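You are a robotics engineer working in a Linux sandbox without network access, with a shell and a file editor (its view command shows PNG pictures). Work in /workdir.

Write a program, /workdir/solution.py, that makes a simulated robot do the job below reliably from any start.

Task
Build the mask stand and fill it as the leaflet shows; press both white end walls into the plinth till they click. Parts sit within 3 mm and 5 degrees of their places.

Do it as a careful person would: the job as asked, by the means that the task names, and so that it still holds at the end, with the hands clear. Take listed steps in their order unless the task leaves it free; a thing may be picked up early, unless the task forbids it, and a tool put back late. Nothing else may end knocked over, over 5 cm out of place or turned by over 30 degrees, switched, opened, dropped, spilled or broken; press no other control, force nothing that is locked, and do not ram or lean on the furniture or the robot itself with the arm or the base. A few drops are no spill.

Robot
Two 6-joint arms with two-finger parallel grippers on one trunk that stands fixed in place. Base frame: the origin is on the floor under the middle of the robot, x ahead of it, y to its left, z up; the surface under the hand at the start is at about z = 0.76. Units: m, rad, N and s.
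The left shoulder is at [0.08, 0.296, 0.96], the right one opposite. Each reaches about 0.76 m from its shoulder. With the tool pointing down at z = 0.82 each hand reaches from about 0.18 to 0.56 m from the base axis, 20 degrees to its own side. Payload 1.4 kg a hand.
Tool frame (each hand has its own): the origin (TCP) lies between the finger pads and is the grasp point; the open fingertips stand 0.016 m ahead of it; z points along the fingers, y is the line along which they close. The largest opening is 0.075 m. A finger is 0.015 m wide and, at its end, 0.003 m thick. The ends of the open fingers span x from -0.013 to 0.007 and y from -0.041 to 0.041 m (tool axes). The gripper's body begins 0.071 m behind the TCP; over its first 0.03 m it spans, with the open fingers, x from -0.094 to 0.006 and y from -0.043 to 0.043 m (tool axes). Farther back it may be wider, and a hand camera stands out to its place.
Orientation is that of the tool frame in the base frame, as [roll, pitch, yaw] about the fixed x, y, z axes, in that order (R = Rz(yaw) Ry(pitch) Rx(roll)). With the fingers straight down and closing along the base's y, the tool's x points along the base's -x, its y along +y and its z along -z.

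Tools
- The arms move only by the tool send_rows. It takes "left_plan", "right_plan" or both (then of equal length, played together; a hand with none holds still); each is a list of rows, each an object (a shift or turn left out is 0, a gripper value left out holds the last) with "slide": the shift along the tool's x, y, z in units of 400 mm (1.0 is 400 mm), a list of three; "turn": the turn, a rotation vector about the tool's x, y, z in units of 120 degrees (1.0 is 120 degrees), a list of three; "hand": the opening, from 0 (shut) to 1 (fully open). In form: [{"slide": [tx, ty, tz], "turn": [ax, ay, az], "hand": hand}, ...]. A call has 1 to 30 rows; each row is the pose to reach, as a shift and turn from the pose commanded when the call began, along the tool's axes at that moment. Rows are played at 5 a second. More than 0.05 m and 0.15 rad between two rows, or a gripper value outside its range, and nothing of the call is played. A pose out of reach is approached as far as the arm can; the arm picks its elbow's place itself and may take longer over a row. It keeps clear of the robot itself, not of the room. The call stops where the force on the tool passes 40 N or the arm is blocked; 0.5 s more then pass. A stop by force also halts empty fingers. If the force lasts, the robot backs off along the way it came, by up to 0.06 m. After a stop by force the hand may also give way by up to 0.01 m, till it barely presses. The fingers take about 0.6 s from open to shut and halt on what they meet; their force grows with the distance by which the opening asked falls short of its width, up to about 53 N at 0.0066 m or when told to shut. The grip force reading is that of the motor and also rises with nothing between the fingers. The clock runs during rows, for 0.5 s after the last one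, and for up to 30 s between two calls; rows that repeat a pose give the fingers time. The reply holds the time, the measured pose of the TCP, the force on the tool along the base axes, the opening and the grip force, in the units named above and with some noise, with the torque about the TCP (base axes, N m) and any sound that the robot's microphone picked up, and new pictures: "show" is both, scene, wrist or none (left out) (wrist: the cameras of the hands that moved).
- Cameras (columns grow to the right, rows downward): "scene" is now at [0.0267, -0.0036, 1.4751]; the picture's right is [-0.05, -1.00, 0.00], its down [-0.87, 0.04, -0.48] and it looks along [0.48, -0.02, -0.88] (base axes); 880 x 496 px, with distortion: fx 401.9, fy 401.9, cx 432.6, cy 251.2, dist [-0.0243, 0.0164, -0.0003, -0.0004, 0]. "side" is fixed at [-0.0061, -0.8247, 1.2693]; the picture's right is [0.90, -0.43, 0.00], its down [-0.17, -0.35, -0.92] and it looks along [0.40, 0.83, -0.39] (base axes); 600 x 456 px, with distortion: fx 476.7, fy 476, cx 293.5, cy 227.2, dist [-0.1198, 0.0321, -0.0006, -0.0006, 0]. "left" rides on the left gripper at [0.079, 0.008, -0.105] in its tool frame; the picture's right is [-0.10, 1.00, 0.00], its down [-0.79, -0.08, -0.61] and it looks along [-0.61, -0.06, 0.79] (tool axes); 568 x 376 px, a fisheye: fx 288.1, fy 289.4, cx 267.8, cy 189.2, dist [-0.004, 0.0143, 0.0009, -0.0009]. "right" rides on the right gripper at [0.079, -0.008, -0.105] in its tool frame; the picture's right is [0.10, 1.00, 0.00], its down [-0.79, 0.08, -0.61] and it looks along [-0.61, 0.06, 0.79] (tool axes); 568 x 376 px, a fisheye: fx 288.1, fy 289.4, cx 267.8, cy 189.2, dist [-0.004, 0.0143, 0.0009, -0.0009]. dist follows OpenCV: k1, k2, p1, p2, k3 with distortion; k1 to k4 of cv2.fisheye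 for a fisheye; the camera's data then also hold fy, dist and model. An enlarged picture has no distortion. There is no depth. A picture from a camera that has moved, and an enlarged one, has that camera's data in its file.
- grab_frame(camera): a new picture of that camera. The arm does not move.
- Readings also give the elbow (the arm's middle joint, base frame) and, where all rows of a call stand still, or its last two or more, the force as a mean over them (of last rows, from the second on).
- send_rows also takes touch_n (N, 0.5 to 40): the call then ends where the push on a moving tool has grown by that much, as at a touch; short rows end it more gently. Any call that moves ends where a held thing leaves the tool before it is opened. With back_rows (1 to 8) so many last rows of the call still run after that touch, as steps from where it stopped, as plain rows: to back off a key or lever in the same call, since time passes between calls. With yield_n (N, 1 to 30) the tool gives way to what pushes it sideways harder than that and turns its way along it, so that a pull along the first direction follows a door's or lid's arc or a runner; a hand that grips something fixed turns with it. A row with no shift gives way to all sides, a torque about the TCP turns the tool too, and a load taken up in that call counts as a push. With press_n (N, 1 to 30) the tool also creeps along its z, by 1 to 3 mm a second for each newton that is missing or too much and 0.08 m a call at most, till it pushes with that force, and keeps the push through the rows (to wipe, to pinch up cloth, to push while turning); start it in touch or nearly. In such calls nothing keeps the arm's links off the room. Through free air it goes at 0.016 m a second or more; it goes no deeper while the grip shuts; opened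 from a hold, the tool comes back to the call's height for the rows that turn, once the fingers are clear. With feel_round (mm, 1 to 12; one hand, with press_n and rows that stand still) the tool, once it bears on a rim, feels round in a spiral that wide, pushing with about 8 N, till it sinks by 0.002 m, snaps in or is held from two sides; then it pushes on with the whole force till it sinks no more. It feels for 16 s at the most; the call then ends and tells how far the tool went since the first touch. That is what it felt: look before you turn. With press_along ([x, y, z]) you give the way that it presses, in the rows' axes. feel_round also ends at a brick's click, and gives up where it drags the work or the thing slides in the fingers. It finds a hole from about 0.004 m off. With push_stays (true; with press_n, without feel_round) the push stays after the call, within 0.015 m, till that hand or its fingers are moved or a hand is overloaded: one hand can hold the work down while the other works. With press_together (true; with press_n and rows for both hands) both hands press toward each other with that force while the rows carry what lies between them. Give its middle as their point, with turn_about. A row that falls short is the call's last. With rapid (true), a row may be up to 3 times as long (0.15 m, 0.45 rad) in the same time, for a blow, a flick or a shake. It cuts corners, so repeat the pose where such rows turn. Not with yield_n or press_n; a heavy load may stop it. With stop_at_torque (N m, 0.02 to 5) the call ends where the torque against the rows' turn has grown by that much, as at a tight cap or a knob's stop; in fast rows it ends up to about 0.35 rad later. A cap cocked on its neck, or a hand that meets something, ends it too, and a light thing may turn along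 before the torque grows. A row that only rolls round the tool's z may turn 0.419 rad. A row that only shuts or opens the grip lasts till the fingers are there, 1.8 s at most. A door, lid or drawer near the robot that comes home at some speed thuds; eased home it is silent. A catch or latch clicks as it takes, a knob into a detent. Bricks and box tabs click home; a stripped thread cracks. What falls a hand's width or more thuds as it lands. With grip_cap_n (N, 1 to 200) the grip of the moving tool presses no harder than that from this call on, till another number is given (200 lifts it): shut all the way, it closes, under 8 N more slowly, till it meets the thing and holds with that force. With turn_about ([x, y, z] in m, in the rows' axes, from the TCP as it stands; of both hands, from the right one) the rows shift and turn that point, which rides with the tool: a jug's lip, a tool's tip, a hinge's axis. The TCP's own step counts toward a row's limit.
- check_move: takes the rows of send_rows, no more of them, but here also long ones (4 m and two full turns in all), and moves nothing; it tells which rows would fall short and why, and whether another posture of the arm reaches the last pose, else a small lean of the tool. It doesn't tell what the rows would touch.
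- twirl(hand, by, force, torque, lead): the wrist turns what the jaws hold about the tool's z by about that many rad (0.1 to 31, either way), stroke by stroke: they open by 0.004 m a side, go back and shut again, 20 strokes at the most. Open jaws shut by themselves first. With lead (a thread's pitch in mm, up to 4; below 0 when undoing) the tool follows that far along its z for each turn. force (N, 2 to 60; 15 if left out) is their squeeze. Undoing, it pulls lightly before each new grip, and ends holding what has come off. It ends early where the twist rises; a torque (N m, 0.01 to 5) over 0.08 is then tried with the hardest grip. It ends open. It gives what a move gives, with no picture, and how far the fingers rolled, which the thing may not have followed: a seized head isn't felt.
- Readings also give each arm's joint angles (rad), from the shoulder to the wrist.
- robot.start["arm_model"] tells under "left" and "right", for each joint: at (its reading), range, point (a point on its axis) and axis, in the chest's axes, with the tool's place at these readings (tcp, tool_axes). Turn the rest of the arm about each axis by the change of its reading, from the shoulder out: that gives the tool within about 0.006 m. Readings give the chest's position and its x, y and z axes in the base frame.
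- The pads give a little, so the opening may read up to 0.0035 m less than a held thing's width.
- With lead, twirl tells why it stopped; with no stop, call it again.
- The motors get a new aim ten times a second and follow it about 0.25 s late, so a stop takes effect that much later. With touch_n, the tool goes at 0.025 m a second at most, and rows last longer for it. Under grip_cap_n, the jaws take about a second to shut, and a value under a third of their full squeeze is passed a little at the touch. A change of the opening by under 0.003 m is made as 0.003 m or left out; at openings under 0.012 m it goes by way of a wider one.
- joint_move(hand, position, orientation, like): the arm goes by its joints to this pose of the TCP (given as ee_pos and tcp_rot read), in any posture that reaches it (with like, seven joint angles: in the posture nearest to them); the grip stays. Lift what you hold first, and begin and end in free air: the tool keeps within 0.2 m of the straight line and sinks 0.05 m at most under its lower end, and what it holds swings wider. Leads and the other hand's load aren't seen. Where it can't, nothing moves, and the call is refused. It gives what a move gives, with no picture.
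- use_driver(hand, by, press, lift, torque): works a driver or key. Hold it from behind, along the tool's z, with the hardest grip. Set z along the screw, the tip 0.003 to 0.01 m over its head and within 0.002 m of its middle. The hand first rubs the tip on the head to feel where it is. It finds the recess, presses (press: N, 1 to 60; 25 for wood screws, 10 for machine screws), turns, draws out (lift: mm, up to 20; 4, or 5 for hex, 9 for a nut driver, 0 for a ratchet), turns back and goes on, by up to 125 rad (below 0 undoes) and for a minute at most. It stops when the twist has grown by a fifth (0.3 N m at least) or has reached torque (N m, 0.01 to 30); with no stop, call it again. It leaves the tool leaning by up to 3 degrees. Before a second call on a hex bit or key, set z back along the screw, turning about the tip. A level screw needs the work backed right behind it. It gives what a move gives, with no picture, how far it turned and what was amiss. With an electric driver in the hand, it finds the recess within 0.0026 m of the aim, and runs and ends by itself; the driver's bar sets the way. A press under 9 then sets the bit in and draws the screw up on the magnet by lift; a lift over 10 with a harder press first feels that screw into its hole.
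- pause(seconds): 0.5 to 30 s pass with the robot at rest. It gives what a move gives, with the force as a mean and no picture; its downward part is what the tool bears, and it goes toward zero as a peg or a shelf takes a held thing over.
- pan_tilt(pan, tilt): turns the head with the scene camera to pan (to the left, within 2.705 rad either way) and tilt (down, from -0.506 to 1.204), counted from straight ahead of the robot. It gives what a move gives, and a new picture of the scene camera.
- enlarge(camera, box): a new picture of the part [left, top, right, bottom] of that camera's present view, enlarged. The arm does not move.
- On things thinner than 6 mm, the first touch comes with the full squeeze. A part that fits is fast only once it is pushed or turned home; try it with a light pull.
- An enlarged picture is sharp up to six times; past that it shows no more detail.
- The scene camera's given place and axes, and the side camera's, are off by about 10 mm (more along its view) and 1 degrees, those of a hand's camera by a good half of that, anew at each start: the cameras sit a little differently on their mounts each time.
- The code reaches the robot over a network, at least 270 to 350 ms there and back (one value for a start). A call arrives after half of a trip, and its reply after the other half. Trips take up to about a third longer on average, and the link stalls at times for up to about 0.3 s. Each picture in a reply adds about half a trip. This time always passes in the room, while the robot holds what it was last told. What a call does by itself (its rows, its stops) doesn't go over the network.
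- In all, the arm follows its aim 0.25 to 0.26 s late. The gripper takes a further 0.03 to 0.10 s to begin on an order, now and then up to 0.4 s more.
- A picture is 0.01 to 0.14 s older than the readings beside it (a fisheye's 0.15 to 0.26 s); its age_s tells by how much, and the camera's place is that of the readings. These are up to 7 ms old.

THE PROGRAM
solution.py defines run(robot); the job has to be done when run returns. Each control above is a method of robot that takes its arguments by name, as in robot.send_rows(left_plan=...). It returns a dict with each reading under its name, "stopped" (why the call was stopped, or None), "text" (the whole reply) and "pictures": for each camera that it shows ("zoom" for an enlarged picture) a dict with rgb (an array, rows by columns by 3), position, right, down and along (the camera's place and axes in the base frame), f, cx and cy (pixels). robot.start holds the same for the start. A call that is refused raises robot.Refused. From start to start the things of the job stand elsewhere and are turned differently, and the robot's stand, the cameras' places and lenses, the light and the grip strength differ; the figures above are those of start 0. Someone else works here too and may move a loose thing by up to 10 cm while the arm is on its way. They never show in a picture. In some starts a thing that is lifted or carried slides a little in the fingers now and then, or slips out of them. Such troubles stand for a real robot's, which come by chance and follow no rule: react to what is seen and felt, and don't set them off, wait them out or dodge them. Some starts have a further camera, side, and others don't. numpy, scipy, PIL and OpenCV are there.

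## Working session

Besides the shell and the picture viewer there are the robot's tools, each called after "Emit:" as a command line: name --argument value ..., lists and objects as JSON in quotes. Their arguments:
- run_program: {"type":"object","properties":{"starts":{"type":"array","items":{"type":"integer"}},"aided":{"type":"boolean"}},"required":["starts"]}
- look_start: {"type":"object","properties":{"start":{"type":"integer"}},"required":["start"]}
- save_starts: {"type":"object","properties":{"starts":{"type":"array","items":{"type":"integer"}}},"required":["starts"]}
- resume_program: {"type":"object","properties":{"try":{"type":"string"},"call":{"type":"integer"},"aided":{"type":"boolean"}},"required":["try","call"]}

Start 0 reads:
time: 0.0
left_ee_pos: [0.3203, 0.2348, 1.0307]
left_tcp_rot: [3.133, 0.012, 3.142]
left_contact_force: [0.8, 0.0, -0.5]
left_ft_torque: [0.0, 0.03, 0.01]
left_gripper_width: 0.0751
left_grip_force: 0.0
left_joint angles: [0.216, 0.159, 0.0, 1.45, 1.522, 1.581, 0.216]
left_elbow: [0.12, 0.287, 1.2209]
right_ee_pos: [0.2657, -0.0639, 0.9929]
right_tcp_rot: [3.131, 0.005, -3.14]
right_contact_force: [0.3, -0.2, 0.1]
right_ft_torque: [0.01, 0.03, -0.02]
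right_gripper_width: 0.0751
right_grip_force: 0.1
right_joint angles: [0.757, 0.267, 0.0, 1.47, 1.395, 1.567, 0.754]
right_elbow: [0.1251, -0.2381, 1.2149]
chest position: [0.0, -0.0001, 0.96]
chest axes: [[1.0, -0.0002, 0.0], [0.0002, 1.0, 0.0], [0.0, 0.0, 1.0]]
head pan, tilt: [-0.049, 1.066]
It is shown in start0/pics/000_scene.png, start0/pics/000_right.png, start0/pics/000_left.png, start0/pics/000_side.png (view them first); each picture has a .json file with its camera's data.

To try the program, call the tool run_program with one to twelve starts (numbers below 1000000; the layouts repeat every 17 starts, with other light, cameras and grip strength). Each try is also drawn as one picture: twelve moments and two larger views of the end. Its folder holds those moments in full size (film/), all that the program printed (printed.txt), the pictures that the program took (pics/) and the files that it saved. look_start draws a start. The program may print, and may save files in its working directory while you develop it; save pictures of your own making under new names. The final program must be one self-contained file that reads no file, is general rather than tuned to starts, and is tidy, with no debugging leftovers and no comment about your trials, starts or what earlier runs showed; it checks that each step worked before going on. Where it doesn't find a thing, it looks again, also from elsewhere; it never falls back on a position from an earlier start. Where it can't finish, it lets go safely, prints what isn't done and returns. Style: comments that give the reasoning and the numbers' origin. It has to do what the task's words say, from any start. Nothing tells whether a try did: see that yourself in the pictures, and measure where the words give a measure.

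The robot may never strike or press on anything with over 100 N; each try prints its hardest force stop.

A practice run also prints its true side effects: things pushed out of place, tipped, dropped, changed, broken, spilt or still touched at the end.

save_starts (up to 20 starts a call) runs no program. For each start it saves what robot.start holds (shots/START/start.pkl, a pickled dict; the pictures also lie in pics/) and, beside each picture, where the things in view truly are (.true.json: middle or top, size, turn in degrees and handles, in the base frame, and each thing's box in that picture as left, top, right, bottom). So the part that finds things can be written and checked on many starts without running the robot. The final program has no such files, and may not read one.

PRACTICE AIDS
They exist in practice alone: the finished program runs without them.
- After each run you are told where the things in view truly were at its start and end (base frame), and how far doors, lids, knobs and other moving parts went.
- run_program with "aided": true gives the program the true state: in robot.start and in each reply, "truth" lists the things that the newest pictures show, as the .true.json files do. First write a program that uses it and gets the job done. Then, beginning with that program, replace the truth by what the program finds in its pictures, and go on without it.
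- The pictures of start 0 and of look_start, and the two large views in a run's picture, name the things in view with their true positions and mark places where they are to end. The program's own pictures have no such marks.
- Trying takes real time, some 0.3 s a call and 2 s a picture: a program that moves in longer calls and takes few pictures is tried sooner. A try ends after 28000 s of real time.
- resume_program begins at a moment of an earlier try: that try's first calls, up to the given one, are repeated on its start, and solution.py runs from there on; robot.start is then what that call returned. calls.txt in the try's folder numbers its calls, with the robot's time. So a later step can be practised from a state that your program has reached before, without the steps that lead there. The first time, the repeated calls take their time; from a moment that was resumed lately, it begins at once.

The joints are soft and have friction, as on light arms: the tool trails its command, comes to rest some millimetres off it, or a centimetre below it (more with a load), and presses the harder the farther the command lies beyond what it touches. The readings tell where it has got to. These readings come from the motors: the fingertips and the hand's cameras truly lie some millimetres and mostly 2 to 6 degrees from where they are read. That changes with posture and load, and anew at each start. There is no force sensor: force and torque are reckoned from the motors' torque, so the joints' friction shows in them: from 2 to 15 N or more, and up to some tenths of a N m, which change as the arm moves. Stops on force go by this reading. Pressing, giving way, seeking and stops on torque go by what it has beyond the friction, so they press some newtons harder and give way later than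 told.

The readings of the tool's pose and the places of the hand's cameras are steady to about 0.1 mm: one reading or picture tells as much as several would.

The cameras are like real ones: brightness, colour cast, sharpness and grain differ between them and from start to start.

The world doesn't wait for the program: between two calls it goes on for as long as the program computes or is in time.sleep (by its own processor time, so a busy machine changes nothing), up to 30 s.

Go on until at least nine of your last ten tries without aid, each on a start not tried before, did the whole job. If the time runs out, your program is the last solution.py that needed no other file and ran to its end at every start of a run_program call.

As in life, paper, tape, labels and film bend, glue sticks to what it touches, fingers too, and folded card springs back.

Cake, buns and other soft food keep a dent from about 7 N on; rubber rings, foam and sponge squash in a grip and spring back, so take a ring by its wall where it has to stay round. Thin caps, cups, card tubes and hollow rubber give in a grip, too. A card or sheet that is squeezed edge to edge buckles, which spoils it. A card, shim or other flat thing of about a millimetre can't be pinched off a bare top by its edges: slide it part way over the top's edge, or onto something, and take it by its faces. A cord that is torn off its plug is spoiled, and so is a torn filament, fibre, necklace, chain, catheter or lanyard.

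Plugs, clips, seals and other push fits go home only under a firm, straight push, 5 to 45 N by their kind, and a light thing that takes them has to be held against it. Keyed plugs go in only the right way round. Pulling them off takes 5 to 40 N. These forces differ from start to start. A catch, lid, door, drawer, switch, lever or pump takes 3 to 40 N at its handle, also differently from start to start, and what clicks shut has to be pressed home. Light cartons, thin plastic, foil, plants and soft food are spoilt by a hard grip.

```bash
cd /workdir; ls -laR . | head -50; cat start0/pics/*.json; nproc; free -g; python3 -c "import numpy, scipy, cv2, PIL, sys; print(sys.version, numpy.__version__, scipy.__version__, cv2.__version__, PIL.__version__)"
```

```text
.:
total 16
drwxr-xr-x  4 agent agent 4096 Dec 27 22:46 .
drwxr-xr-x 22 root  root  4096 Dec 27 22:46 ..
drwxr-xr-x  2 agent agent 4096 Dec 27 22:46 pics
drwxr-xr-x  3 agent agent 4096 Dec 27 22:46 start0

./pics:
total 8
drwxr-xr-x 2 agent agent 4096 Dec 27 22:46 .
drwxr-xr-x 4 agent agent 4096 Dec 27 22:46 ..

./start0:
total 12
drwxr-xr-x 3 agent agent 4096 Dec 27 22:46 .
drwxr-xr-x 4 agent agent 4096 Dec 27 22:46 ..
drwxr-xr-x 2 agent agent 4096 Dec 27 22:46 pics

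./start0/pics:
total 1788
drwxr-xr-x 2 agent agent   4096 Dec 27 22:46 .
drwxr-xr-x 3 agent agent   4096 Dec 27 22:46 ..
-rw-r--r-- 1 agent agent    270 Jan  1  1970 000_left.json
-rw-r--r-- 1 agent agent 363726 Jan  1  1970 000_left.png
-rw-r--r-- 1 agent agent    273 Jan  1  1970 000_right.json
-rw-r--r-- 1 agent agent 343290 Jan  1  1970 000_right.png
-rw-r--r-- 1 agent agent    279 Jan  1  1970 000_scene.json
-rw-r--r-- 1 agent agent 723625 Jan  1  1970 000_scene.png
-rw-r--r-- 1 agent agent    278 Jan  1  1970 000_side.json
-rw-r--r-- 1 agent agent 371457 Jan  1  1970 000_side.png
{"position": [0.24, 0.2421, 1.135], "right": [0.0976, 0.9952, 0.0098], "down": [0.779, -0.0825, 0.6215], "along": [0.6193, -0.053, -0.7834], "f": 288.1, "cx": 267.8, "cy": 189.2, "fy": 289.4, "dist": [-0.004, 0.0143, 0.0009, -0.0009], "model": "fisheye", "age_s": 0.203}{"position": [0.1864, -0.0724, 1.0973], "right": [-0.1003, 0.9949, 0.0094], "down": [0.7829, 0.073, 0.6179], "along": [0.6141, 0.0693, -0.7862], "f": 288.1, "cx": 267.8, "cy": 189.2, "fy": 289.4, "dist": [-0.004, 0.0143, 0.0009, -0.0009], "model": "fisheye", "age_s": 0.24}{"position": [0.0267, -0.0036, 1.4751], "right": [-0.0489, -0.9988, 0.0], "down": [-0.8741, 0.0428, -0.4839], "along": [0.4834, -0.0237, -0.8751], "f": 401.9, "cx": 432.6, "cy": 251.2, "fy": 401.9, "dist": [-0.0243, 0.0164, -0.0003, -0.0004, 0], "model": "radial", "age_s": 0.04}{"position": [-0.0061, -0.8247, 1.2693], "right": [0.9026, -0.4305, 0.0], "down": [-0.168, -0.3523, -0.9207], "along": [0.3964, 0.831, -0.3903], "f": 476.7, "cx": 293.5, "cy": 227.2, "fy": 476.0, "dist": [-0.1198, 0.0321, -0.0006, -0.0006, 0], "model": "radial", "age_s": 0.106}2
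               total        used        free      shared  buff/cache   available
Mem:               3           0           3           0           0           3
Swap:              0           0           0
3.13.15 (main, Aug  5 2026, 12:25:43) [GCC 15.3.0] 2.3.5 1.16.1 4.12.0 12.3.0
```

View /workdir/start0/pics/000_scene.png

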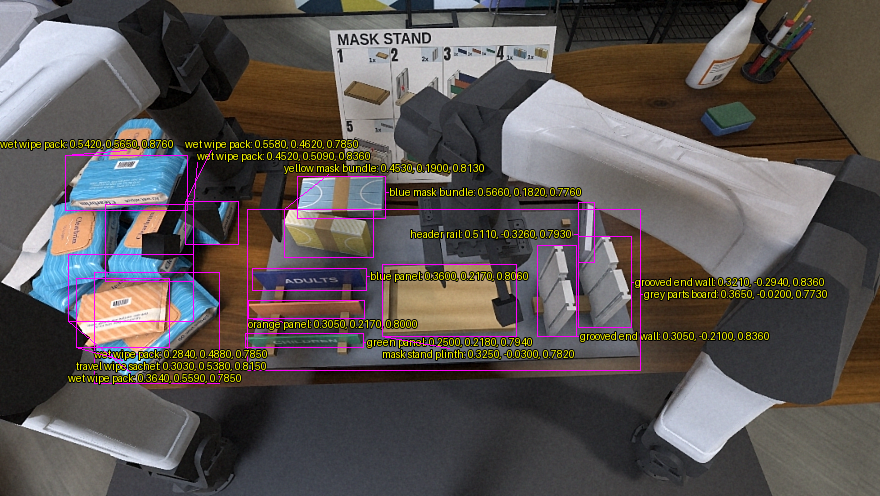

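View /workdir/start0/pics/000_right.png

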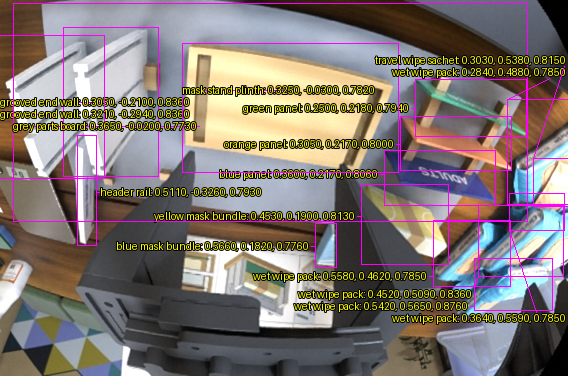

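View /workdir/start0/pics/000_left.png

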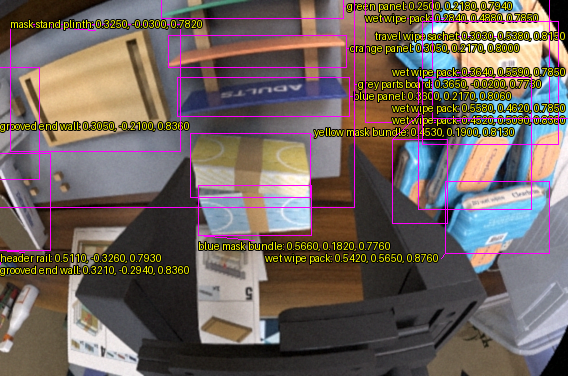

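View /workdir/start0/pics/000_side.png

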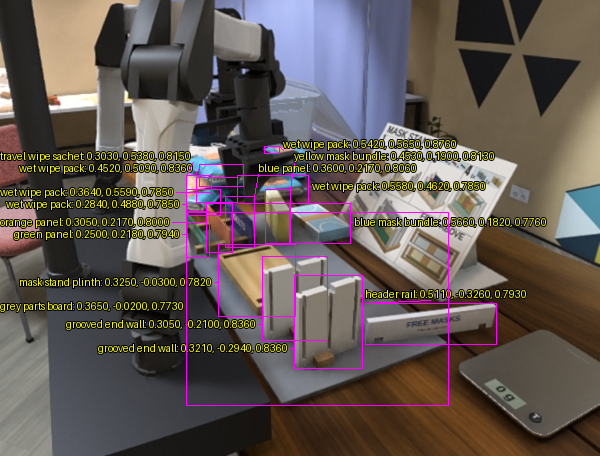

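Emit:
save_starts --starts '[0,1,2,3,4,5,6,7,8,9,10,11,12,13,14,15,16]'

```text
shots/0: start.pkl, pics/000_scene.true.json, pics/000_right.true.json, pics/000_left.true.json, pics/000_side.true.json
shots/1: start.pkl, pics/000_scene.true.json, pics/000_right.true.json, pics/000_left.true.json, pics/000_side.true.json
shots/2: start.pkl, pics/000_scene.true.json, pics/000_right.true.json, pics/000_left.true.json, pics/000_side.true.json
shots/3: start.pkl, pics/000_scene.true.json, pics/000_right.true.json, pics/000_left.true.json, pics/000_side.true.json
shots/4: start.pkl, pics/000_scene.true.json, pics/000_right.true.json, pics/000_left.true.json, pics/000_side.true.json
shots/5: start.pkl, pics/000_scene.true.json, pics/000_right.true.json, pics/000_left.true.json, pics/000_side.true.json
shots/6: start.pkl, pics/000_scene.true.json, pics/000_right.true.json, pics/000_left.true.json, pics/000_side.true.json
shots/7: start.pkl, pics/000_scene.true.json, pics/000_right.true.json, pics/000_left.true.json, pics/000_side.true.json
shots/8: start.pkl, pics/000_scene.true.json, pics/000_right.true.json, pics/000_left.true.json, pics/000_side.true.json
shots/9: start.pkl, pics/000_scene.true.json, pics/000_right.true.json, pics/000_left.true.json, pics/000_side.true.json
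shots/10: start.pkl, pics/000_scene.true.json, pics/000_right.true.json, pics/000_left.true.json, pics/000_side.true.json
shots/11: start.pkl, pics/000_scene.true.json, pics/000_right.true.json, pics/000_left.true.json, pics/000_side.true.json
shots/12: start.pkl, pics/000_scene.true.json, pics/000_right.true.json, pics/000_left.true.json, pics/000_side.true.json
shots/13: start.pkl, pics/000_scene.true.json, pics/000_right.true.json, pics/000_left.true.json, pics/000_side.true.json
shots/14: start.pkl, pics/000_scene.true.json, pics/000_right.true.json, pics/000_left.true.json, pics/000_side.true.json
shots/15: start.pkl, pics/000_scene.true.json, pics/000_right.true.json, pics/000_left.true.json, pics/000_side.true.json
shots/16: start.pkl, pics/000_scene.true.json, pics/000_right.true.json, pics/000_left.true.json, pics/000_side.true.json
```

```bash
cd /workdir; ls shots/0 shots/0/pics; python3 -c "
import json,pickle
d=json.load(open('shots/0/pics/000_scene.true.json'))
print(json.dumps(d,indent=0).replace('\n',' ')[:8000])
s=pickle.load(open('shots/0/start.pkl','rb'))
for k,v in s.items():
    if k=='pictures':
        for c,p in v.items(): print(c,{a:(b if a!='rgb' else b.shape) for a,b in p.items()})
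    else: print(k,repr(v))
"
```

```text
shots/0:
pics
start.pkl

shots/0/pics:
000_left.json
000_left.png
000_left.true.json
000_right.json
000_right.png
000_right.true.json
000_scene.json
000_scene.png
000_scene.true.json
000_side.json
000_side.png
000_side.true.json
{ "time_s": 0.0, "things": [ { "name": "green panel", "centre": [ 0.25, 0.218, 0.794 ], "size": [ 0.189, 0.004, 0.046 ], "yaw": -90.0, "tilt": 0, "foot_top_z": [ 0.771, 0.817 ], "box": [ 245, 333, 363, 347 ] }, { "name": "orange panel", "centre": [ 0.305, 0.217, 0.8 ], "size": [ 0.189, 0.004, 0.058 ], "yaw": -90.0, "tilt": 0, "foot_top_z": [ 0.771, 0.829 ], "box": [ 248, 300, 364, 318 ] }, { "name": "blue panel", "centre": [ 0.36, 0.217, 0.806 ], "size": [ 0.189, 0.004, 0.07 ], "yaw": -90.0, "tilt": 0, "foot_top_z": [ 0.771, 0.841 ], "box": [ 252, 268, 366, 290 ] }, { "name": "yellow mask bundle", "centre": [ 0.453, 0.19, 0.813 ], "size": [ 0.15, 0.032, 0.085 ], "yaw": -103.0, "tilt": 0, "foot_top_z": [ 0.771, 0.856 ], "box": [ 284, 209, 373, 257 ] }, { "name": "blue mask bundle", "centre": [ 0.566, 0.182, 0.776 ], "size": [ 0.175, 0.032, 0.092 ], "yaw": -90.0, "tilt": 90, "foot_top_z": [ 0.76, 0.792 ], "box": [ 297, 176, 385, 218 ] }, { "name": "header rail", "centre": [ 0.511, -0.326, 0.793 ], "size": [ 0.236, 0.012, 0.044 ], "yaw": -16.0, "tilt": 0, "foot_top_z": [ 0.771, 0.815 ], "box": [ 578, 202, 594, 262 ] }, { "name": "grooved end wall", "centre": [ 0.305, -0.21, 0.836 ], "size": [ 0.014, 0.112, 0.13 ], "yaw": -90.0, "tilt": 0, "foot_top_z": [ 0.771, 0.901 ], "box": [ 537, 245, 576, 336 ] }, { "name": "grooved end wall", "centre": [ 0.321, -0.294, 0.836 ], "size": [ 0.014, 0.112, 0.13 ], "yaw": -87.0, "tilt": 0, "foot_top_z": [ 0.771, 0.901 ], "box": [ 578, 236, 631, 327 ] }, { "name": "mask stand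 plinth", "centre": [ 0.325, -0.03, 0.782 ], "size": [ 0.232, 0.128, 0.022 ], "yaw": -90.0, "tilt": 0, "foot_top_z": [ 0.771, 0.793 ], "box": [ 382, 264, 516, 336 ] }, { "name": "grey parts board", "centre": [ 0.365, -0.02, 0.773 ], "size": [ 0.68, 0.31, 0.027 ], "yaw": -90.0, "tilt": 0, "foot_top_z": [ 0.76, 0.787 ], "box": [ 247, 209, 640, 370 ] }, { "name": "wet wipe pack", "centre": [ 0.284, 0.488, 0.785 ], "size": [ 0.192, 0.1, 0.05 ], "yaw": -40.0, "tilt": 0, "foot_top_z": [ 0.76, 0.81 ], "box": [ 94, 272, 219, 383 ] }, { "name": "wet wipe pack", "centre": [ 0.452, 0.509, 0.836 ], "size": [ 0.192, 0.1, 0.05 ], "yaw": -7.0, "tilt": 4, "foot_top_z": [ 0.805, 0.866 ], "box": [ 105, 204, 193, 281 ] }, { "name": "travel wipe sachet", "centre": [ 0.303, 0.538, 0.815 ], "size": [ 0.144, 0.1, 0.012 ], "yaw": -78.0, "tilt": 180, "foot_top_z": [ 0.809, 0.822 ], "box": [ 76, 278, 169, 347 ] }, { "name": "wet wipe pack", "centre": [ 0.364, 0.559, 0.785 ], "size": [ 0.192, 0.1, 0.05 ], "yaw": -37.0, "tilt": 0, "foot_top_z": [ 0.76, 0.809 ], "box": [ 68, 254, 193, 321 ] }, { "name": "wet wipe pack", "centre": [ 0.558, 0.462, 0.785 ], "size": [ 0.192, 0.1, 0.05 ], "yaw": -4.0, "tilt": 0, "foot_top_z": [ 0.76, 0.81 ], "box": [ 185, 201, 238, 244 ] }, { "name": "wet wipe pack", "centre": [ 0.542, 0.565, 0.876 ], "size": [ 0.192, 0.1, 0.05 ], "yaw": -88.0, "tilt": 175, "foot_top_z": [ 0.846, 0.907 ], "box": [ 65, 155, 187, 210 ] } ] }
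stopped None
text 'time: 0.0\nleft_ee_pos: [0.3203, 0.2348, 1.0307]\nleft_tcp_rot: [3.133, 0.012, 3.142]\nleft_contact_force: [0.8, 0.0, -0.5]\nleft_ft_torque: [0.0, 0.03, 0.01]\nleft_gripper_width: 0.0751\nleft_grip_force: 0.0\nleft_joint angles: [0.216, 0.159, 0.0, 1.45, 1.522, 1.581, 0.216]\nleft_elbow: [0.12, 0.287, 1.2209]\nright_ee_pos: [0.2657, -0.0639, 0.9929]\nright_tcp_rot: [3.131, 0.005, -3.14]\nright_contact_force: [0.3, -0.2, 0.1]\nright_ft_torque: [0.01, 0.03, -0.02]\nright_gripper_width: 0.0751\nright_grip_force: 0.1\nright_joint angles: [0.757, 0.267, 0.0, 1.47, 1.395, 1.567, 0.754]\nright_elbow: [0.1251, -0.2381, 1.2149]\nchest position: [0.0, -0.0001, 0.96]\nchest axes: [[1.0, -0.0002, 0.0], [0.0002, 1.0, 0.0], [0.0, 0.0, 1.0]]\nhead pan, tilt: [-0.049, 1.066]'
time 0.0
left_ee_pos [0.3203, 0.2348, 1.0307]
left_tcp_rot [3.133, 0.012, 3.142]
left_contact_force [0.8, 0.0, -0.5]
left_ft_torque [0.0, 0.03, 0.01]
left_gripper_width 0.0751
left_grip_force 0.0
left_joint angles [0.216, 0.159, 0.0, 1.45, 1.522, 1.581, 0.216]
left_elbow [0.12, 0.287, 1.2209]
right_ee_pos [0.2657, -0.0639, 0.9929]
right_tcp_rot [3.131, 0.005, -3.14]
right_contact_force [0.3, -0.2, 0.1]
right_ft_torque [0.01, 0.03, -0.02]
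right_gripper_width 0.0751
right_grip_force 0.1
right_joint angles [0.757, 0.267, 0.0, 1.47, 1.395, 1.567, 0.754]
right_elbow [0.1251, -0.2381, 1.2149]
chest position [0.0, -0.0001, 0.96]
chest axes [[1.0, -0.0002, 0.0], [0.0002, 1.0, 0.0], [0.0, 0.0, 1.0]]
head pan, tilt [-0.049, 1.066]
scene {'position': array([ 0.0267, -0.0036,  1.4751]), 'right': array([-0.0489, -0.9988,  0.    ]), 'down': array([-0.8741,  0.0428, -0.4839]), 'along': array([ 0.4834, -0.0237, -0.8751]), 'f': 401.9, 'cx': 432.6, 'cy': 251.2, 'fy': 401.9, 'dist': array([-0.0243,  0.0164, -0.0003, -0.0004,  0.    ]), 'model': 'radial', 'age_s': 0.04, 'rgb': (496, 880, 3)}
right {'position': array([ 0.1864, -0.0724,  1.0973]), 'right': array([-0.1003,  0.9949,  0.0094]), 'down': array([0.7829, 0.073 , 0.6179]), 'along': array([ 0.6141,  0.0693, -0.7862]), 'f': 288.1, 'cx': 267.8, 'cy': 189.2, 'fy': 289.4, 'dist': array([-0.004 ,  0.0143,  0.0009, -0.0009]), 'model': 'fisheye', 'age_s': 0.24, 'rgb': (376, 568, 3)}
left {'position': array([0.24  , 0.2421, 1.135 ]), 'right': array([0.0976, 0.9952, 0.0098]), 'down': array([ 0.779 , -0.0825,  0.6215]), 'along': array([ 0.6193, -0.053 , -0.7834]), 'f': 288.1, 'cx': 267.8, 'cy': 189.2, 'fy': 289.4, 'dist': array([-0.004 ,  0.0143,  0.0009, -0.0009]), 'model': 'fisheye', 'age_s': 0.203, 'rgb': (376, 568, 3)}
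side {'position': array([-0.0061, -0.8247,  1.2693]), 'right': array([ 0.9026, -0.4305,  0.    ]), 'down': array([-0.168 , -0.3523, -0.9207]), 'along': array([ 0.3964,  0.831 , -0.3903]), 'f': 476.7, 'cx': 293.5, 'cy': 227.2, 'fy': 476.0, 'dist': array([-0.1198,  0.0321, -0.0006, -0.0006,  0.    ]), 'model': 'radial', 'age_s': 0.106, 'rgb': (456, 600, 3)}
arm_model {'left': {'at': [0.21712, 0.15848, 0.0, 1.45019, 1.52245, 1.58197, 0.2166], 'range': [[-2.58309, 3.01942], [-1.53589, 2.05949], [0.0, 0.0], [0.03491, 3.05433], [-1.53589, 1.53589], [0.03491, 3.10669], [-2.05949, 2.05949]], 'point': [[0.06, 0.3, -0.0409], [0.0795, 0.2957, 0.0], [0.0795, 0.2957, 0.0], [0.1202, 0.2867, 0.2607], [0.3615, 0.2334, 0.3113], [0.4009, 0.2248, 0.2378], [0.3627, 0.2336, 0.202]], 'axis': [[0.0, 0.0, -1.0], [0.2155, 0.9765, 0.0], [0.0, 0.0, 0.0], [0.2155, 0.9765, 0.0], [0.2155, 0.9765, 0.0], [0.9765, -0.2155, 0.0104], [-0.0125, -0.0086, 0.9999]], 'slides': [False, False, False, False, False, False, False], 'tcp': [0.3204, 0.2348, 0.0705], 'tool_axes': [[-0.9999, 0.0006, -0.0125], [0.0005, 1.0, 0.0086], [0.0125, 0.0086, -0.9999]]}, 'right': {'at': [0.7566, 0.26704, 0.0, 1.46922, 1.39417, 1.56783, 0.75381], 'range': [[-2.58309, 3.01942], [-1.53589, 2.05949], [0.0, 0.0], [0.03491, 3.05433], [-1.53589, 1.53589], [0.03491, 3.10669], [-2.05949, 2.05949]], 'point': [[0.06, -0.3, -0.0409], [0.0745, -0.2863, 0.0], [0.0745, -0.2863, 0.0], [0.1252, -0.2384, 0.2546], [0.3081, -0.0658, 0.2734], [0.3374, -0.0381, 0.1999], [0.3089, -0.0649, 0.1642]], 'axis': [[0.0, 0.0, 1.0], [-0.6865, 0.7271, 0.0], [0.0, 0.0, 0.0], [-0.6865, 0.7271, 0.0], [-0.6865, 0.7271, 0.0], [-0.7271, -0.6864, -0.0111], [0.006, 0.0098, -0.9999]], 'slides': [False, False, False, False, False, False, False], 'tcp': [0.2657, -0.0637, 0.0329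], 'tool_axes': [[-1.0, -0.0027, -0.006], [-0.0028, 1.0, 0.0098], [0.006, 0.0098, -0.9999]]}}
```

```bash
cd /workdir; python3 -c "
import json,pickle,glob
for i in range(17):
    seen={}
    for c in ['scene','left','right','side']:
        try: d=json.load(open(f'shots/{i}/pics/000_{c}.true.json'))
        except: print('no',c); continue
        for t in d['things']:
            seen[(t['name'],tuple(t['centre']))]=t
    s=pickle.load(open(f'shots/{i}/start.pkl','rb'))
    print('---',i, s['left_ee_pos'], s['right_ee_pos'], s['chest position'], s['head pan, tilt'], s['pictures']['scene']['position'] if 'pictures' in s else s['scene']['position'])
    for k,t in sorted(seen.items()):
        if any(w in t['name'] for w in ['panel','bundle','rail','wall','plinth','board','leaf']):
            print('  ',t['name'],t['centre'],t['size'],t['yaw'],t['tilt'],t['foot_top_z'])
    print('   others:',sorted(set(t['name'] for t in seen.values() if not any(w in t['name'] for w in ['panel','bundle','rail','wall','plinth','board','leaf']))))
"
mkdir -p v; python3 -c "
from PIL import Image
for k,rng in enumerate([range(0,6),range(6,12),range(12,17)]):
    W=Image.new('RGB',(1760,496*3))
    for j,i in enumerate(rng):
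        W.paste(Image.open(f'shots/{i}/pics/000_scene.png'),((j%2)*880,(j//2)*496))
    W.save(f'v/scenes{k}.png')
"
```

```text
--- 0 [0.3203, 0.2348, 1.0307] [0.2657, -0.0639, 0.9929] [0.0, -0.0001, 0.96] [-0.049, 1.066] [ 0.0267 -0.0036  1.4751]
   blue mask bundle [0.566, 0.182, 0.776] [0.175, 0.032, 0.092] -90.0 90 [0.76, 0.792]
   blue panel [0.36, 0.217, 0.806] [0.189, 0.004, 0.07] -90.0 0 [0.771, 0.841]
   green panel [0.25, 0.218, 0.794] [0.189, 0.004, 0.046] -90.0 0 [0.771, 0.817]
   grey parts board [0.365, -0.02, 0.773] [0.68, 0.31, 0.027] -90.0 0 [0.76, 0.787]
   grooved end wall [0.305, -0.21, 0.836] [0.014, 0.112, 0.13] -90.0 0 [0.771, 0.901]
   grooved end wall [0.321, -0.294, 0.836] [0.014, 0.112, 0.13] -87.0 0 [0.771, 0.901]
   header rail [0.511, -0.326, 0.793] [0.236, 0.012, 0.044] -16.0 0 [0.771, 0.815]
   mask stand plinth [0.325, -0.03, 0.782] [0.232, 0.128, 0.022] -90.0 0 [0.771, 0.793]
   orange panel [0.305, 0.217, 0.8] [0.189, 0.004, 0.058] -90.0 0 [0.771, 0.829]
   yellow mask bundle [0.453, 0.19, 0.813] [0.15, 0.032, 0.085] -103.0 0 [0.771, 0.856]
   others: ['travel wipe sachet', 'wet wipe pack']
--- 1 [0.3444, 0.2404, 0.9928] [0.2677, -0.0532, 0.9938] [-0.0001, -0.0001, 0.9598] [-0.066, 1.054] [ 0.0274 -0.0049  1.4759]
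   blue mask bundle [0.546, 0.246, 0.817] [0.175, 0.032, 0.092] 93.0 0 [0.771, 0.863]
   blue panel [0.41, 0.217, 0.806] [0.189, 0.004, 0.07] -90.0 0 [0.771, 0.841]
   green panel [0.3, 0.217, 0.794] [0.189, 0.004, 0.046] -90.0 0 [0.771, 0.817]
   grey parts board [0.415, -0.02, 0.773] [0.68, 0.31, 0.027] -90.0 0 [0.76, 0.787]
   grooved end wall [0.355, -0.295, 0.836] [0.014, 0.112, 0.13] -90.0 0 [0.771, 0.901]
   grooved end wall [0.355, -0.21, 0.836] [0.014, 0.112, 0.13] -90.0 0 [0.771, 0.901]
   header rail [0.526, -0.02, 0.793] [0.236, 0.012, 0.044] -120.0 0 [0.771, 0.815]
   mask stand plinth [0.375, -0.03, 0.782] [0.232, 0.128, 0.022] -90.0 0 [0.771, 0.793]
   orange panel [0.355, 0.217, 0.8] [0.189, 0.004, 0.058] -90.0 0 [0.771, 0.829]
   yellow mask bundle [0.477, 0.263, 0.813] [0.15, 0.032, 0.085] -106.0 0 [0.771, 0.856]
   others: ['travel wipe sachet', 'wet wipe pack']
--- 2 [0.2997, 0.2601, 0.992] [0.3001, -0.3911, 0.9907] [-0.0001, -0.0001, 0.96] [-0.222, 0.876] [ 0.0384 -0.019   1.4902]
   blue mask bundle [0.603, 0.323, 0.817] [0.175, 0.032, 0.092] -112.0 0 [0.771, 0.863]
   blue panel [0.46, 0.268, 0.806] [0.189, 0.004, 0.07] -90.0 0 [0.771, 0.841]
   green panel [0.35, 0.267, 0.794] [0.189, 0.004, 0.046] -90.0 0 [0.771, 0.817]
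   grey parts board [0.465, 0.03, 0.773] [0.68, 0.31, 0.027] -90.0 0 [0.76, 0.787]
   grooved end wall [0.405, -0.245, 0.836] [0.014, 0.112, 0.13] -90.0 0 [0.771, 0.901]
   grooved end wall [0.405, -0.16, 0.836] [0.014, 0.112, 0.13] -90.0 0 [0.771, 0.901]
   header rail [0.509, -0.284, 0.793] [0.236, 0.012, 0.044] -179.0 0 [0.771, 0.815]
   mask stand plinth [0.425, 0.02, 0.782] [0.232, 0.128, 0.022] -90.0 0 [0.771, 0.793]
   orange panel [0.405, 0.267, 0.8] [0.189, 0.004, 0.058] -90.0 0 [0.771, 0.829]
   yellow mask bundle [0.617, 0.044, 0.813] [0.15, 0.032, 0.085] 60.0 0 [0.771, 0.856]
   others: ['kitchen scale tare button', 'packing card', 'travel wipe sachet', 'wet wipe pack']
--- 3 [0.3072, 0.2466, 0.9921] [0.2691, -0.037, 0.9937] [-0.0001, -0.0002, 0.9603] [-0.016, 1.037] [ 2.8900e-02 -1.1000e-03  1.4772e+00]
   blue mask bundle [0.558, 0.324, 0.817] [0.175, 0.032, 0.092] -98.0 0 [0.771, 0.863]
   blue panel [0.41, 0.267, 0.806] [0.189, 0.004, 0.07] -90.0 0 [0.771, 0.841]
   green panel [0.3, 0.267, 0.794] [0.189, 0.004, 0.046] -90.0 0 [0.771, 0.817]
   grey parts board [0.415, 0.03, 0.773] [0.68, 0.31, 0.027] -90.0 0 [0.76, 0.787]
   grooved end wall [0.355, -0.245, 0.836] [0.014, 0.112, 0.13] -90.0 0 [0.771, 0.901]
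   grooved end wall [0.355, -0.16, 0.836] [0.014, 0.112, 0.13] -90.0 0 [0.771, 0.901]
   header rail [0.606, -0.063, 0.766] [0.236, 0.012, 0.044] 85.0 90 [0.76, 0.772]
   mask stand plinth [0.375, 0.02, 0.782] [0.232, 0.128, 0.022] -90.0 0 [0.771, 0.793]
   orange panel [0.355, 0.267, 0.8] [0.189, 0.004, 0.058] -90.0 0 [0.771, 0.829]
   yellow mask bundle [0.495, 0.056, 0.813] [0.15, 0.032, 0.085] 75.0 0 [0.771, 0.856]
   others: ['travel wipe sachet', 'wet wipe pack']
--- 4 [0.3341, 0.2145, 0.9926] [0.2921, -0.416, 0.9903] [-0.0001, -0.0, 0.9601] [0.117, 0.955] [0.0346 0.0096 1.4837]
   blue mask bundle [0.653, 0.167, 0.817] [0.175, 0.032, 0.092] 68.0 0 [0.771, 0.863]
   blue panel [0.51, 0.267, 0.806] [0.189, 0.004, 0.07] -90.0 0 [0.771, 0.841]
   green panel [0.4, 0.267, 0.794] [0.189, 0.004, 0.046] -90.0 0 [0.771, 0.817]
   grey parts board [0.515, 0.03, 0.773] [0.68, 0.31, 0.027] -90.0 0 [0.76, 0.787]
   grooved end wall [0.455, -0.245, 0.836] [0.014, 0.112, 0.13] -90.0 0 [0.771, 0.901]
   grooved end wall [0.455, -0.16, 0.836] [0.014, 0.112, 0.13] -90.0 0 [0.771, 0.901]
   header rail [0.361, -0.144, 0.793] [0.236, 0.012, 0.044] 91.0 0 [0.771, 0.815]
   mask stand plinth [0.475, 0.02, 0.782] [0.232, 0.128, 0.022] -90.0 0 [0.771, 0.793]
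   orange panel [0.455, 0.267, 0.8] [0.189, 0.004, 0.058] -90.0 0 [0.771, 0.829]
   yellow mask bundle [0.573, 0.265, 0.813] [0.15, 0.032, 0.085] -90.0 0 [0.771, 0.856]
   others: ['kitchen scale tare button', 'travel wipe sachet', 'wet wipe pack']
--- 5 [0.2895, 0.1646, 1.0251] [0.2611, -0.0877, 0.9922] [0.0001, 0.0001, 0.9601] [-0.157, 1.082] [ 0.0246 -0.0112  1.474 ]
   blue mask bundle [0.62, 0.172, 0.782] [0.175, 0.032, 0.092] -102.0 96 [0.76, 0.804]
   blue panel [0.41, 0.218, 0.806] [0.189, 0.004, 0.07] -90.0 0 [0.771, 0.841]
   green panel [0.3, 0.217, 0.794] [0.189, 0.004, 0.046] -90.0 0 [0.771, 0.817]
   grey parts board [0.415, -0.02, 0.773] [0.68, 0.31, 0.027] -90.0 0 [0.76, 0.787]
   grooved end wall [0.355, -0.295, 0.836] [0.014, 0.112, 0.13] -90.0 0 [0.771, 0.901]
   grooved end wall [0.355, -0.21, 0.836] [0.014, 0.112, 0.13] -90.0 0 [0.771, 0.901]
   header rail [0.52, -0.23, 0.793] [0.236, 0.012, 0.044] -90.0 0 [0.771, 0.815]
   mask stand plinth [0.375, -0.03, 0.782] [0.232, 0.128, 0.022] -90.0 0 [0.771, 0.793]
   orange panel [0.355, 0.217, 0.8] [0.189, 0.004, 0.058] -90.0 0 [0.771, 0.829]
   yellow mask bundle [0.473, 0.215, 0.813] [0.15, 0.032, 0.085] -90.0 0 [0.771, 0.856]
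   others: ['travel wipe sachet', 'wet wipe pack']
--- 6 [0.3311, 0.2176, 0.9922] [0.2877, -0.4217, 0.9914] [0.0, -0.0001, 0.9601] [-0.122, 1.037] [ 0.0284 -0.009   1.4772]
   blue mask bundle [0.587, 0.215, 0.817] [0.175, 0.032, 0.092] -90.0 0 [0.771, 0.863]
   blue panel [0.46, 0.217, 0.806] [0.189, 0.004, 0.07] -90.0 0 [0.771, 0.841]
   green panel [0.35, 0.217, 0.794] [0.189, 0.004, 0.046] -90.0 0 [0.771, 0.817]
   grey parts board [0.465, -0.02, 0.773] [0.68, 0.31, 0.027] -90.0 0 [0.76, 0.787]
   grooved end wall [0.405, -0.295, 0.836] [0.014, 0.112, 0.13] -90.0 0 [0.771, 0.901]
   grooved end wall [0.405, -0.21, 0.836] [0.014, 0.112, 0.13] -90.0 0 [0.771, 0.901]
   header rail [0.553, -0.051, 0.793] [0.236, 0.012, 0.044] -86.0 0 [0.771, 0.815]
   mask stand plinth [0.425, -0.03, 0.782] [0.232, 0.128, 0.022] -90.0 0 [0.771, 0.793]
   orange panel [0.405, 0.217, 0.8] [0.189, 0.004, 0.058] -90.0 0 [0.771, 0.829]
   yellow mask bundle [0.527, 0.175, 0.813] [0.15, 0.032, 0.085] 85.0 0 [0.771, 0.856]
   others: ['kitchen scale tare button', 'travel wipe sachet', 'wet wipe pack']
--- 7 [0.3132, 0.2382, 0.9924] [0.2668, -0.0709, 0.9929] [-0.0002, -0.0, 0.9599] [0.052, 1.052] [0.0277 0.0038 1.4761]
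   blue mask bundle [0.503, 0.2, 0.817] [0.175, 0.032, 0.092] 50.0 0 [0.771, 0.863]
   blue panel [0.36, 0.217, 0.806] [0.189, 0.004, 0.07] -90.0 0 [0.771, 0.841]
   green panel [0.25, 0.218, 0.794] [0.189, 0.004, 0.046] -90.0 0 [0.771, 0.817]
   grey parts board [0.365, -0.02, 0.773] [0.68, 0.31, 0.027] -90.0 0 [0.76, 0.787]
   grooved end wall [0.305, -0.21, 0.836] [0.014, 0.112, 0.13] -90.0 0 [0.771, 0.901]
   grooved end wall [0.333, -0.294, 0.836] [0.014, 0.112, 0.13] -89.0 0 [0.771, 0.901]
   header rail [0.36, -0.337, 0.793] [0.236, 0.012, 0.044] 177.0 0 [0.771, 0.815]
   mask stand plinth [0.325, -0.03, 0.782] [0.232, 0.128, 0.022] -90.0 0 [0.771, 0.793]
   orange panel [0.305, 0.218, 0.8] [0.189, 0.004, 0.058] -90.0 0 [0.771, 0.829]
   yellow mask bundle [0.468, -0.076, 0.813] [0.15, 0.032, 0.085] -137.0 0 [0.771, 0.856]
   others: ['travel wipe sachet', 'wet wipe pack']
--- 8 [0.2594, 0.4705, 0.9909] [0.3033, -0.1381, 0.9926] [-0.0, 0.0001, 0.96] [-0.058, 0.878] [ 0.0402 -0.005   1.4901]
   blue mask bundle [0.609, 0.068, 0.817] [0.175, 0.032, 0.092] -106.0 0 [0.771, 0.863]
   blue panel [0.46, 0.167, 0.806] [0.189, 0.004, 0.07] -90.0 0 [0.771, 0.841]
   green panel [0.35, 0.167, 0.794] [0.189, 0.004, 0.046] -90.0 0 [0.771, 0.817]
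   grey parts board [0.465, -0.07, 0.773] [0.68, 0.31, 0.027] -90.0 0 [0.76, 0.787]
   grooved end wall [0.405, -0.345, 0.836] [0.014, 0.112, 0.13] -90.0 0 [0.771, 0.901]
   grooved end wall [0.405, -0.26, 0.836] [0.014, 0.112, 0.13] -90.0 0 [0.771, 0.901]
   header rail [0.653, -0.268, 0.766] [0.236, 0.012, 0.044] 87.0 90 [0.76, 0.772]
   mask stand plinth [0.425, -0.08, 0.782] [0.232, 0.128, 0.022] -90.0 0 [0.771, 0.793]
   orange panel [0.405, 0.167, 0.8] [0.189, 0.004, 0.058] -90.0 0 [0.771, 0.829]
   yellow mask bundle [0.54, 0.211, 0.813] [0.15, 0.032, 0.085] -91.0 0 [0.771, 0.856]
   others: ['travel wipe sachet', 'wet wipe pack']
--- 9 [0.316, 0.1159, 0.9927] [0.2888, -0.1677, 0.9928] [-0.0, -0.0002, 0.9601] [-0.192, 0.983] [ 0.0316 -0.0151  1.4814]
   blue mask bundle [0.612, 0.089, 0.817] [0.175, 0.032, 0.092] 71.0 0 [0.771, 0.863]
   blue panel [0.46, 0.117, 0.806] [0.189, 0.004, 0.07] -90.0 0 [0.771, 0.841]
   green panel [0.35, 0.117, 0.794] [0.189, 0.004, 0.046] -90.0 0 [0.771, 0.817]
   grey parts board [0.465, -0.12, 0.773] [0.68, 0.31, 0.027] -90.0 0 [0.76, 0.787]
   grooved end wall [0.405, -0.395, 0.836] [0.014, 0.112, 0.13] -90.0 0 [0.771, 0.901]
   grooved end wall [0.405, -0.31, 0.836] [0.014, 0.112, 0.13] -90.0 0 [0.771, 0.901]
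   header rail [0.541, -0.28, 0.793] [0.236, 0.012, 0.044] -94.0 0 [0.771, 0.815]
   mask stand plinth [0.425, -0.13, 0.782] [0.232, 0.128, 0.022] -90.0 0 [0.771, 0.793]
   orange panel [0.405, 0.117, 0.8] [0.189, 0.004, 0.058] -90.0 0 [0.771, 0.829]
   yellow mask bundle [0.603, -0.12, 0.813] [0.15, 0.032, 0.085] 92.0 0 [0.771, 0.856]
   others: ['travel wipe sachet', 'wet wipe pack']
--- 10 [0.2601, 0.4694, 0.9921] [0.3028, -0.1385, 0.9928] [-0.0001, 0.0, 0.9601] [-0.106, 0.965] [ 0.0339 -0.0085  1.4828]
   blue mask bundle [0.611, 0.063, 0.817] [0.175, 0.032, 0.092] 93.0 0 [0.771, 0.863]
   blue panel [0.46, 0.167, 0.806] [0.189, 0.004, 0.07] -90.0 0 [0.771, 0.841]
   green panel [0.35, 0.167, 0.794] [0.189, 0.004, 0.046] -90.0 0 [0.771, 0.817]
   grey parts board [0.465, -0.07, 0.773] [0.68, 0.31, 0.027] -90.0 0 [0.76, 0.787]
   grooved end wall [0.405, -0.345, 0.836] [0.014, 0.112, 0.13] -90.0 0 [0.771, 0.901]
   grooved end wall [0.405, -0.26, 0.836] [0.014, 0.112, 0.13] -90.0 0 [0.771, 0.901]
   header rail [0.325, -0.274, 0.793] [0.236, 0.012, 0.044] -92.0 0 [0.771, 0.815]
   mask stand plinth [0.425, -0.08, 0.782] [0.232, 0.128, 0.022] -90.0 0 [0.771, 0.793]
   orange panel [0.405, 0.167, 0.8] [0.189, 0.004, 0.058] -90.0 0 [0.771, 0.829]
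   yellow mask bundle [0.523, 0.165, 0.813] [0.15, 0.032, 0.085] -90.0 0 [0.771, 0.856]
   others: ['travel wipe sachet', 'wet wipe pack']
--- 11 [0.3346, 0.2086, 0.9932] [0.2704, -0.4489, 0.9894] [-0.0, 0.0002, 0.9602] [-0.182, 1.007] [ 0.03   -0.014   1.4795]
   blue mask bundle [0.637, 0.165, 0.817] [0.175, 0.032, 0.092] -90.0 0 [0.771, 0.863]
   blue panel [0.51, 0.168, 0.806] [0.189, 0.004, 0.07] -90.0 0 [0.771, 0.841]
   green panel [0.4, 0.168, 0.794] [0.189, 0.004, 0.046] -90.0 0 [0.771, 0.817]
   grey parts board [0.515, -0.07, 0.773] [0.68, 0.31, 0.027] -90.0 0 [0.76, 0.787]
   grooved end wall [0.455, -0.345, 0.836] [0.014, 0.112, 0.13] -90.0 0 [0.771, 0.901]
   grooved end wall [0.455, -0.26, 0.836] [0.014, 0.112, 0.13] -90.0 0 [0.771, 0.901]
   header rail [0.698, -0.184, 0.773] [0.236, 0.012, 0.044] 106.0 98 [0.76, 0.786]
   mask stand plinth [0.475, -0.08, 0.782] [0.232, 0.128, 0.022] -90.0 0 [0.771, 0.793]
   orange panel [0.455, 0.168, 0.8] [0.189, 0.004, 0.058] -90.0 0 [0.771, 0.829]
   yellow mask bundle [0.576, 0.219, 0.813] [0.15, 0.032, 0.085] 97.0 0 [0.771, 0.856]
   others: ['travel wipe sachet', 'wet wipe pack']
--- 12 [0.3363, 0.2098, 0.9933] [0.2889, -0.4175, 0.9905] [-0.0001, 0.0002, 0.9601] [0.031, 1.131] [0.0214 0.0021 1.4706]
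   blue mask bundle [0.499, 0.218, 0.817] [0.175, 0.032, 0.092] -111.0 0 [0.771, 0.863]
   blue panel [0.41, 0.217, 0.806] [0.189, 0.004, 0.07] -90.0 0 [0.771, 0.841]
   green panel [0.3, 0.217, 0.794] [0.189, 0.004, 0.046] -90.0 0 [0.771, 0.817]
   grey parts board [0.415, -0.02, 0.773] [0.68, 0.31, 0.027] -90.0 0 [0.76, 0.787]
   grooved end wall [0.355, -0.295, 0.836] [0.014, 0.112, 0.13] -90.0 0 [0.771, 0.901]
   grooved end wall [0.355, -0.21, 0.836] [0.014, 0.112, 0.13] -90.0 0 [0.771, 0.901]
   header rail [0.607, -0.221, 0.766] [0.236, 0.012, 0.044] 85.0 90 [0.76, 0.772]
   mask stand plinth [0.375, -0.03, 0.782] [0.232, 0.128, 0.022] -90.0 0 [0.771, 0.793]
   orange panel [0.355, 0.217, 0.8] [0.189, 0.004, 0.058] -90.0 0 [0.771, 0.829]
   yellow mask bundle [0.612, 0.021, 0.784] [0.15, 0.032, 0.085] -91.0 79 [0.76, 0.808]
   others: ['kitchen scale', 'kitchen scale tare button', 'travel wipe sachet', 'wet wipe pack']
--- 13 [0.2962, 0.2633, 0.9926] [0.2731, -0.0007, 0.9937] [0.0001, -0.0, 0.96] [-0.087, 1.107] [ 0.0231 -0.0061  1.4722]
   blue mask bundle [0.57, 0.271, 0.79] [0.175, 0.032, 0.092] 87.0 70 [0.759, 0.821]
   blue panel [0.36, 0.267, 0.806] [0.189, 0.004, 0.07] -90.0 0 [0.771, 0.841]
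   green panel [0.25, 0.267, 0.794] [0.189, 0.004, 0.046] -90.0 0 [0.771, 0.817]
   grey parts board [0.365, 0.03, 0.773] [0.68, 0.31, 0.027] -90.0 0 [0.76, 0.787]
   grooved end wall [0.305, -0.245, 0.836] [0.014, 0.112, 0.13] -90.0 0 [0.771, 0.901]
   grooved end wall [0.305, -0.16, 0.836] [0.014, 0.112, 0.13] -90.0 0 [0.771, 0.901]
   header rail [0.413, -0.248, 0.793] [0.236, 0.012, 0.044] 92.0 0 [0.771, 0.815]
   mask stand leaflet [0.694, 0.043, 0.893] [0.42, 0.193, 0.265] -91.0 0 [0.76, 1.025]
   mask stand plinth [0.325, 0.02, 0.782] [0.232, 0.128, 0.022] -90.0 0 [0.771, 0.793]
   orange panel [0.305, 0.267, 0.8] [0.189, 0.004, 0.058] -90.0 0 [0.771, 0.829]
   yellow mask bundle [0.447, 0.244, 0.813] [0.15, 0.032, 0.085] 69.0 0 [0.771, 0.856]
   others: ['travel wipe sachet', 'wet wipe pack']
--- 14 [0.2788, 0.184, 1.0294] [0.2716, -0.0491, 0.9932] [-0.0001, 0.0, 0.96] [-0.103, 1.094] [ 0.0241 -0.0073  1.4731]
   blue mask bundle [0.489, 0.08, 0.817] [0.175, 0.032, 0.092] 75.0 0 [0.771, 0.863]
   blue panel [0.36, 0.217, 0.806] [0.189, 0.004, 0.07] -90.0 0 [0.771, 0.841]
   green panel [0.25, 0.218, 0.794] [0.189, 0.004, 0.046] -90.0 0 [0.771, 0.817]
   grey parts board [0.365, -0.02, 0.773] [0.68, 0.31, 0.027] -90.0 0 [0.76, 0.787]
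   grooved end wall [0.305, -0.21, 0.836] [0.014, 0.112, 0.13] -90.0 0 [0.771, 0.901]
   grooved end wall [0.333, -0.294, 0.836] [0.014, 0.112, 0.13] -89.0 0 [0.771, 0.901]
   header rail [0.409, -0.333, 0.793] [0.236, 0.012, 0.044] -85.0 0 [0.771, 0.815]
   mask stand plinth [0.325, -0.03, 0.782] [0.232, 0.128, 0.022] -90.0 0 [0.771, 0.793]
   orange panel [0.305, 0.217, 0.8] [0.189, 0.004, 0.058] -90.0 0 [0.771, 0.829]
   yellow mask bundle [0.5, 0.268, 0.813] [0.15, 0.032, 0.085] 83.0 0 [0.771, 0.856]
   others: ['travel wipe sachet', 'wet wipe pack']
--- 15 [0.3196, 0.3164, 1.0128] [0.3097, -0.3777, 0.9889] [-0.0, -0.0, 0.9599] [0.009, 0.974] [3.3700e-02 7.0000e-04 1.4822e+00]
   blue mask bundle [0.654, 0.405, 0.817] [0.175, 0.032, 0.092] -85.0 0 [0.771, 0.863]
   blue panel [0.51, 0.317, 0.806] [0.189, 0.004, 0.07] -90.0 0 [0.771, 0.841]
   green panel [0.4, 0.317, 0.794] [0.189, 0.004, 0.046] -90.0 0 [0.771, 0.817]
   grey parts board [0.515, 0.08, 0.773] [0.68, 0.31, 0.027] -90.0 0 [0.76, 0.787]
   grooved end wall [0.455, -0.195, 0.836] [0.014, 0.112, 0.13] -90.0 0 [0.771, 0.901]
   grooved end wall [0.455, -0.11, 0.836] [0.014, 0.112, 0.13] -90.0 0 [0.771, 0.901]
   header rail [0.535, -0.258, 0.793] [0.236, 0.012, 0.044] -14.0 0 [0.771, 0.815]
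   mask stand plinth [0.475, 0.07, 0.782] [0.232, 0.128, 0.022] -90.0 0 [0.771, 0.793]
   orange panel [0.455, 0.317, 0.8] [0.189, 0.004, 0.058] -90.0 0 [0.771, 0.829]
   yellow mask bundle [0.708, 0.13, 0.789] [0.15, 0.032, 0.085] -90.0 69 [0.759, 0.82]
   others: ['kitchen scale tare button', 'packing card', 'travel wipe sachet', 'wet wipe pack']
--- 16 [0.3193, 0.4293, 0.9921] [0.2694, 0.0026, 0.9937] [-0.0, 0.0001, 0.9602] [0.108, 1.094] [0.024  0.0075 1.4731]
   blue mask bundle [0.589, 0.372, 0.782] [0.175, 0.032, 0.092] -114.0 94 [0.76, 0.804]
   blue panel [0.36, 0.317, 0.806] [0.189, 0.004, 0.07] -90.0 0 [0.771, 0.841]
   green panel [0.25, 0.317, 0.794] [0.189, 0.004, 0.046] -90.0 0 [0.771, 0.817]
   grey parts board [0.365, 0.08, 0.773] [0.68, 0.31, 0.027] -90.0 0 [0.76, 0.787]
   grooved end wall [0.305, -0.195, 0.836] [0.014, 0.112, 0.13] -90.0 0 [0.771, 0.901]
   grooved end wall [0.305, -0.11, 0.836] [0.014, 0.112, 0.13] -90.0 0 [0.771, 0.901]
   header rail [0.562, -0.152, 0.766] [0.236, 0.012, 0.044] 82.0 90 [0.76, 0.772]
   mask stand plinth [0.325, 0.07, 0.782] [0.232, 0.128, 0.022] -90.0 0 [0.771, 0.793]
   orange panel [0.305, 0.317, 0.8] [0.189, 0.004, 0.058] -90.0 0 [0.771, 0.829]
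   yellow mask bundle [0.423, 0.315, 0.813] [0.15, 0.032, 0.085] -90.0 0 [0.771, 0.856]
   others: ['travel wipe sachet', 'wet wipe pack']
```

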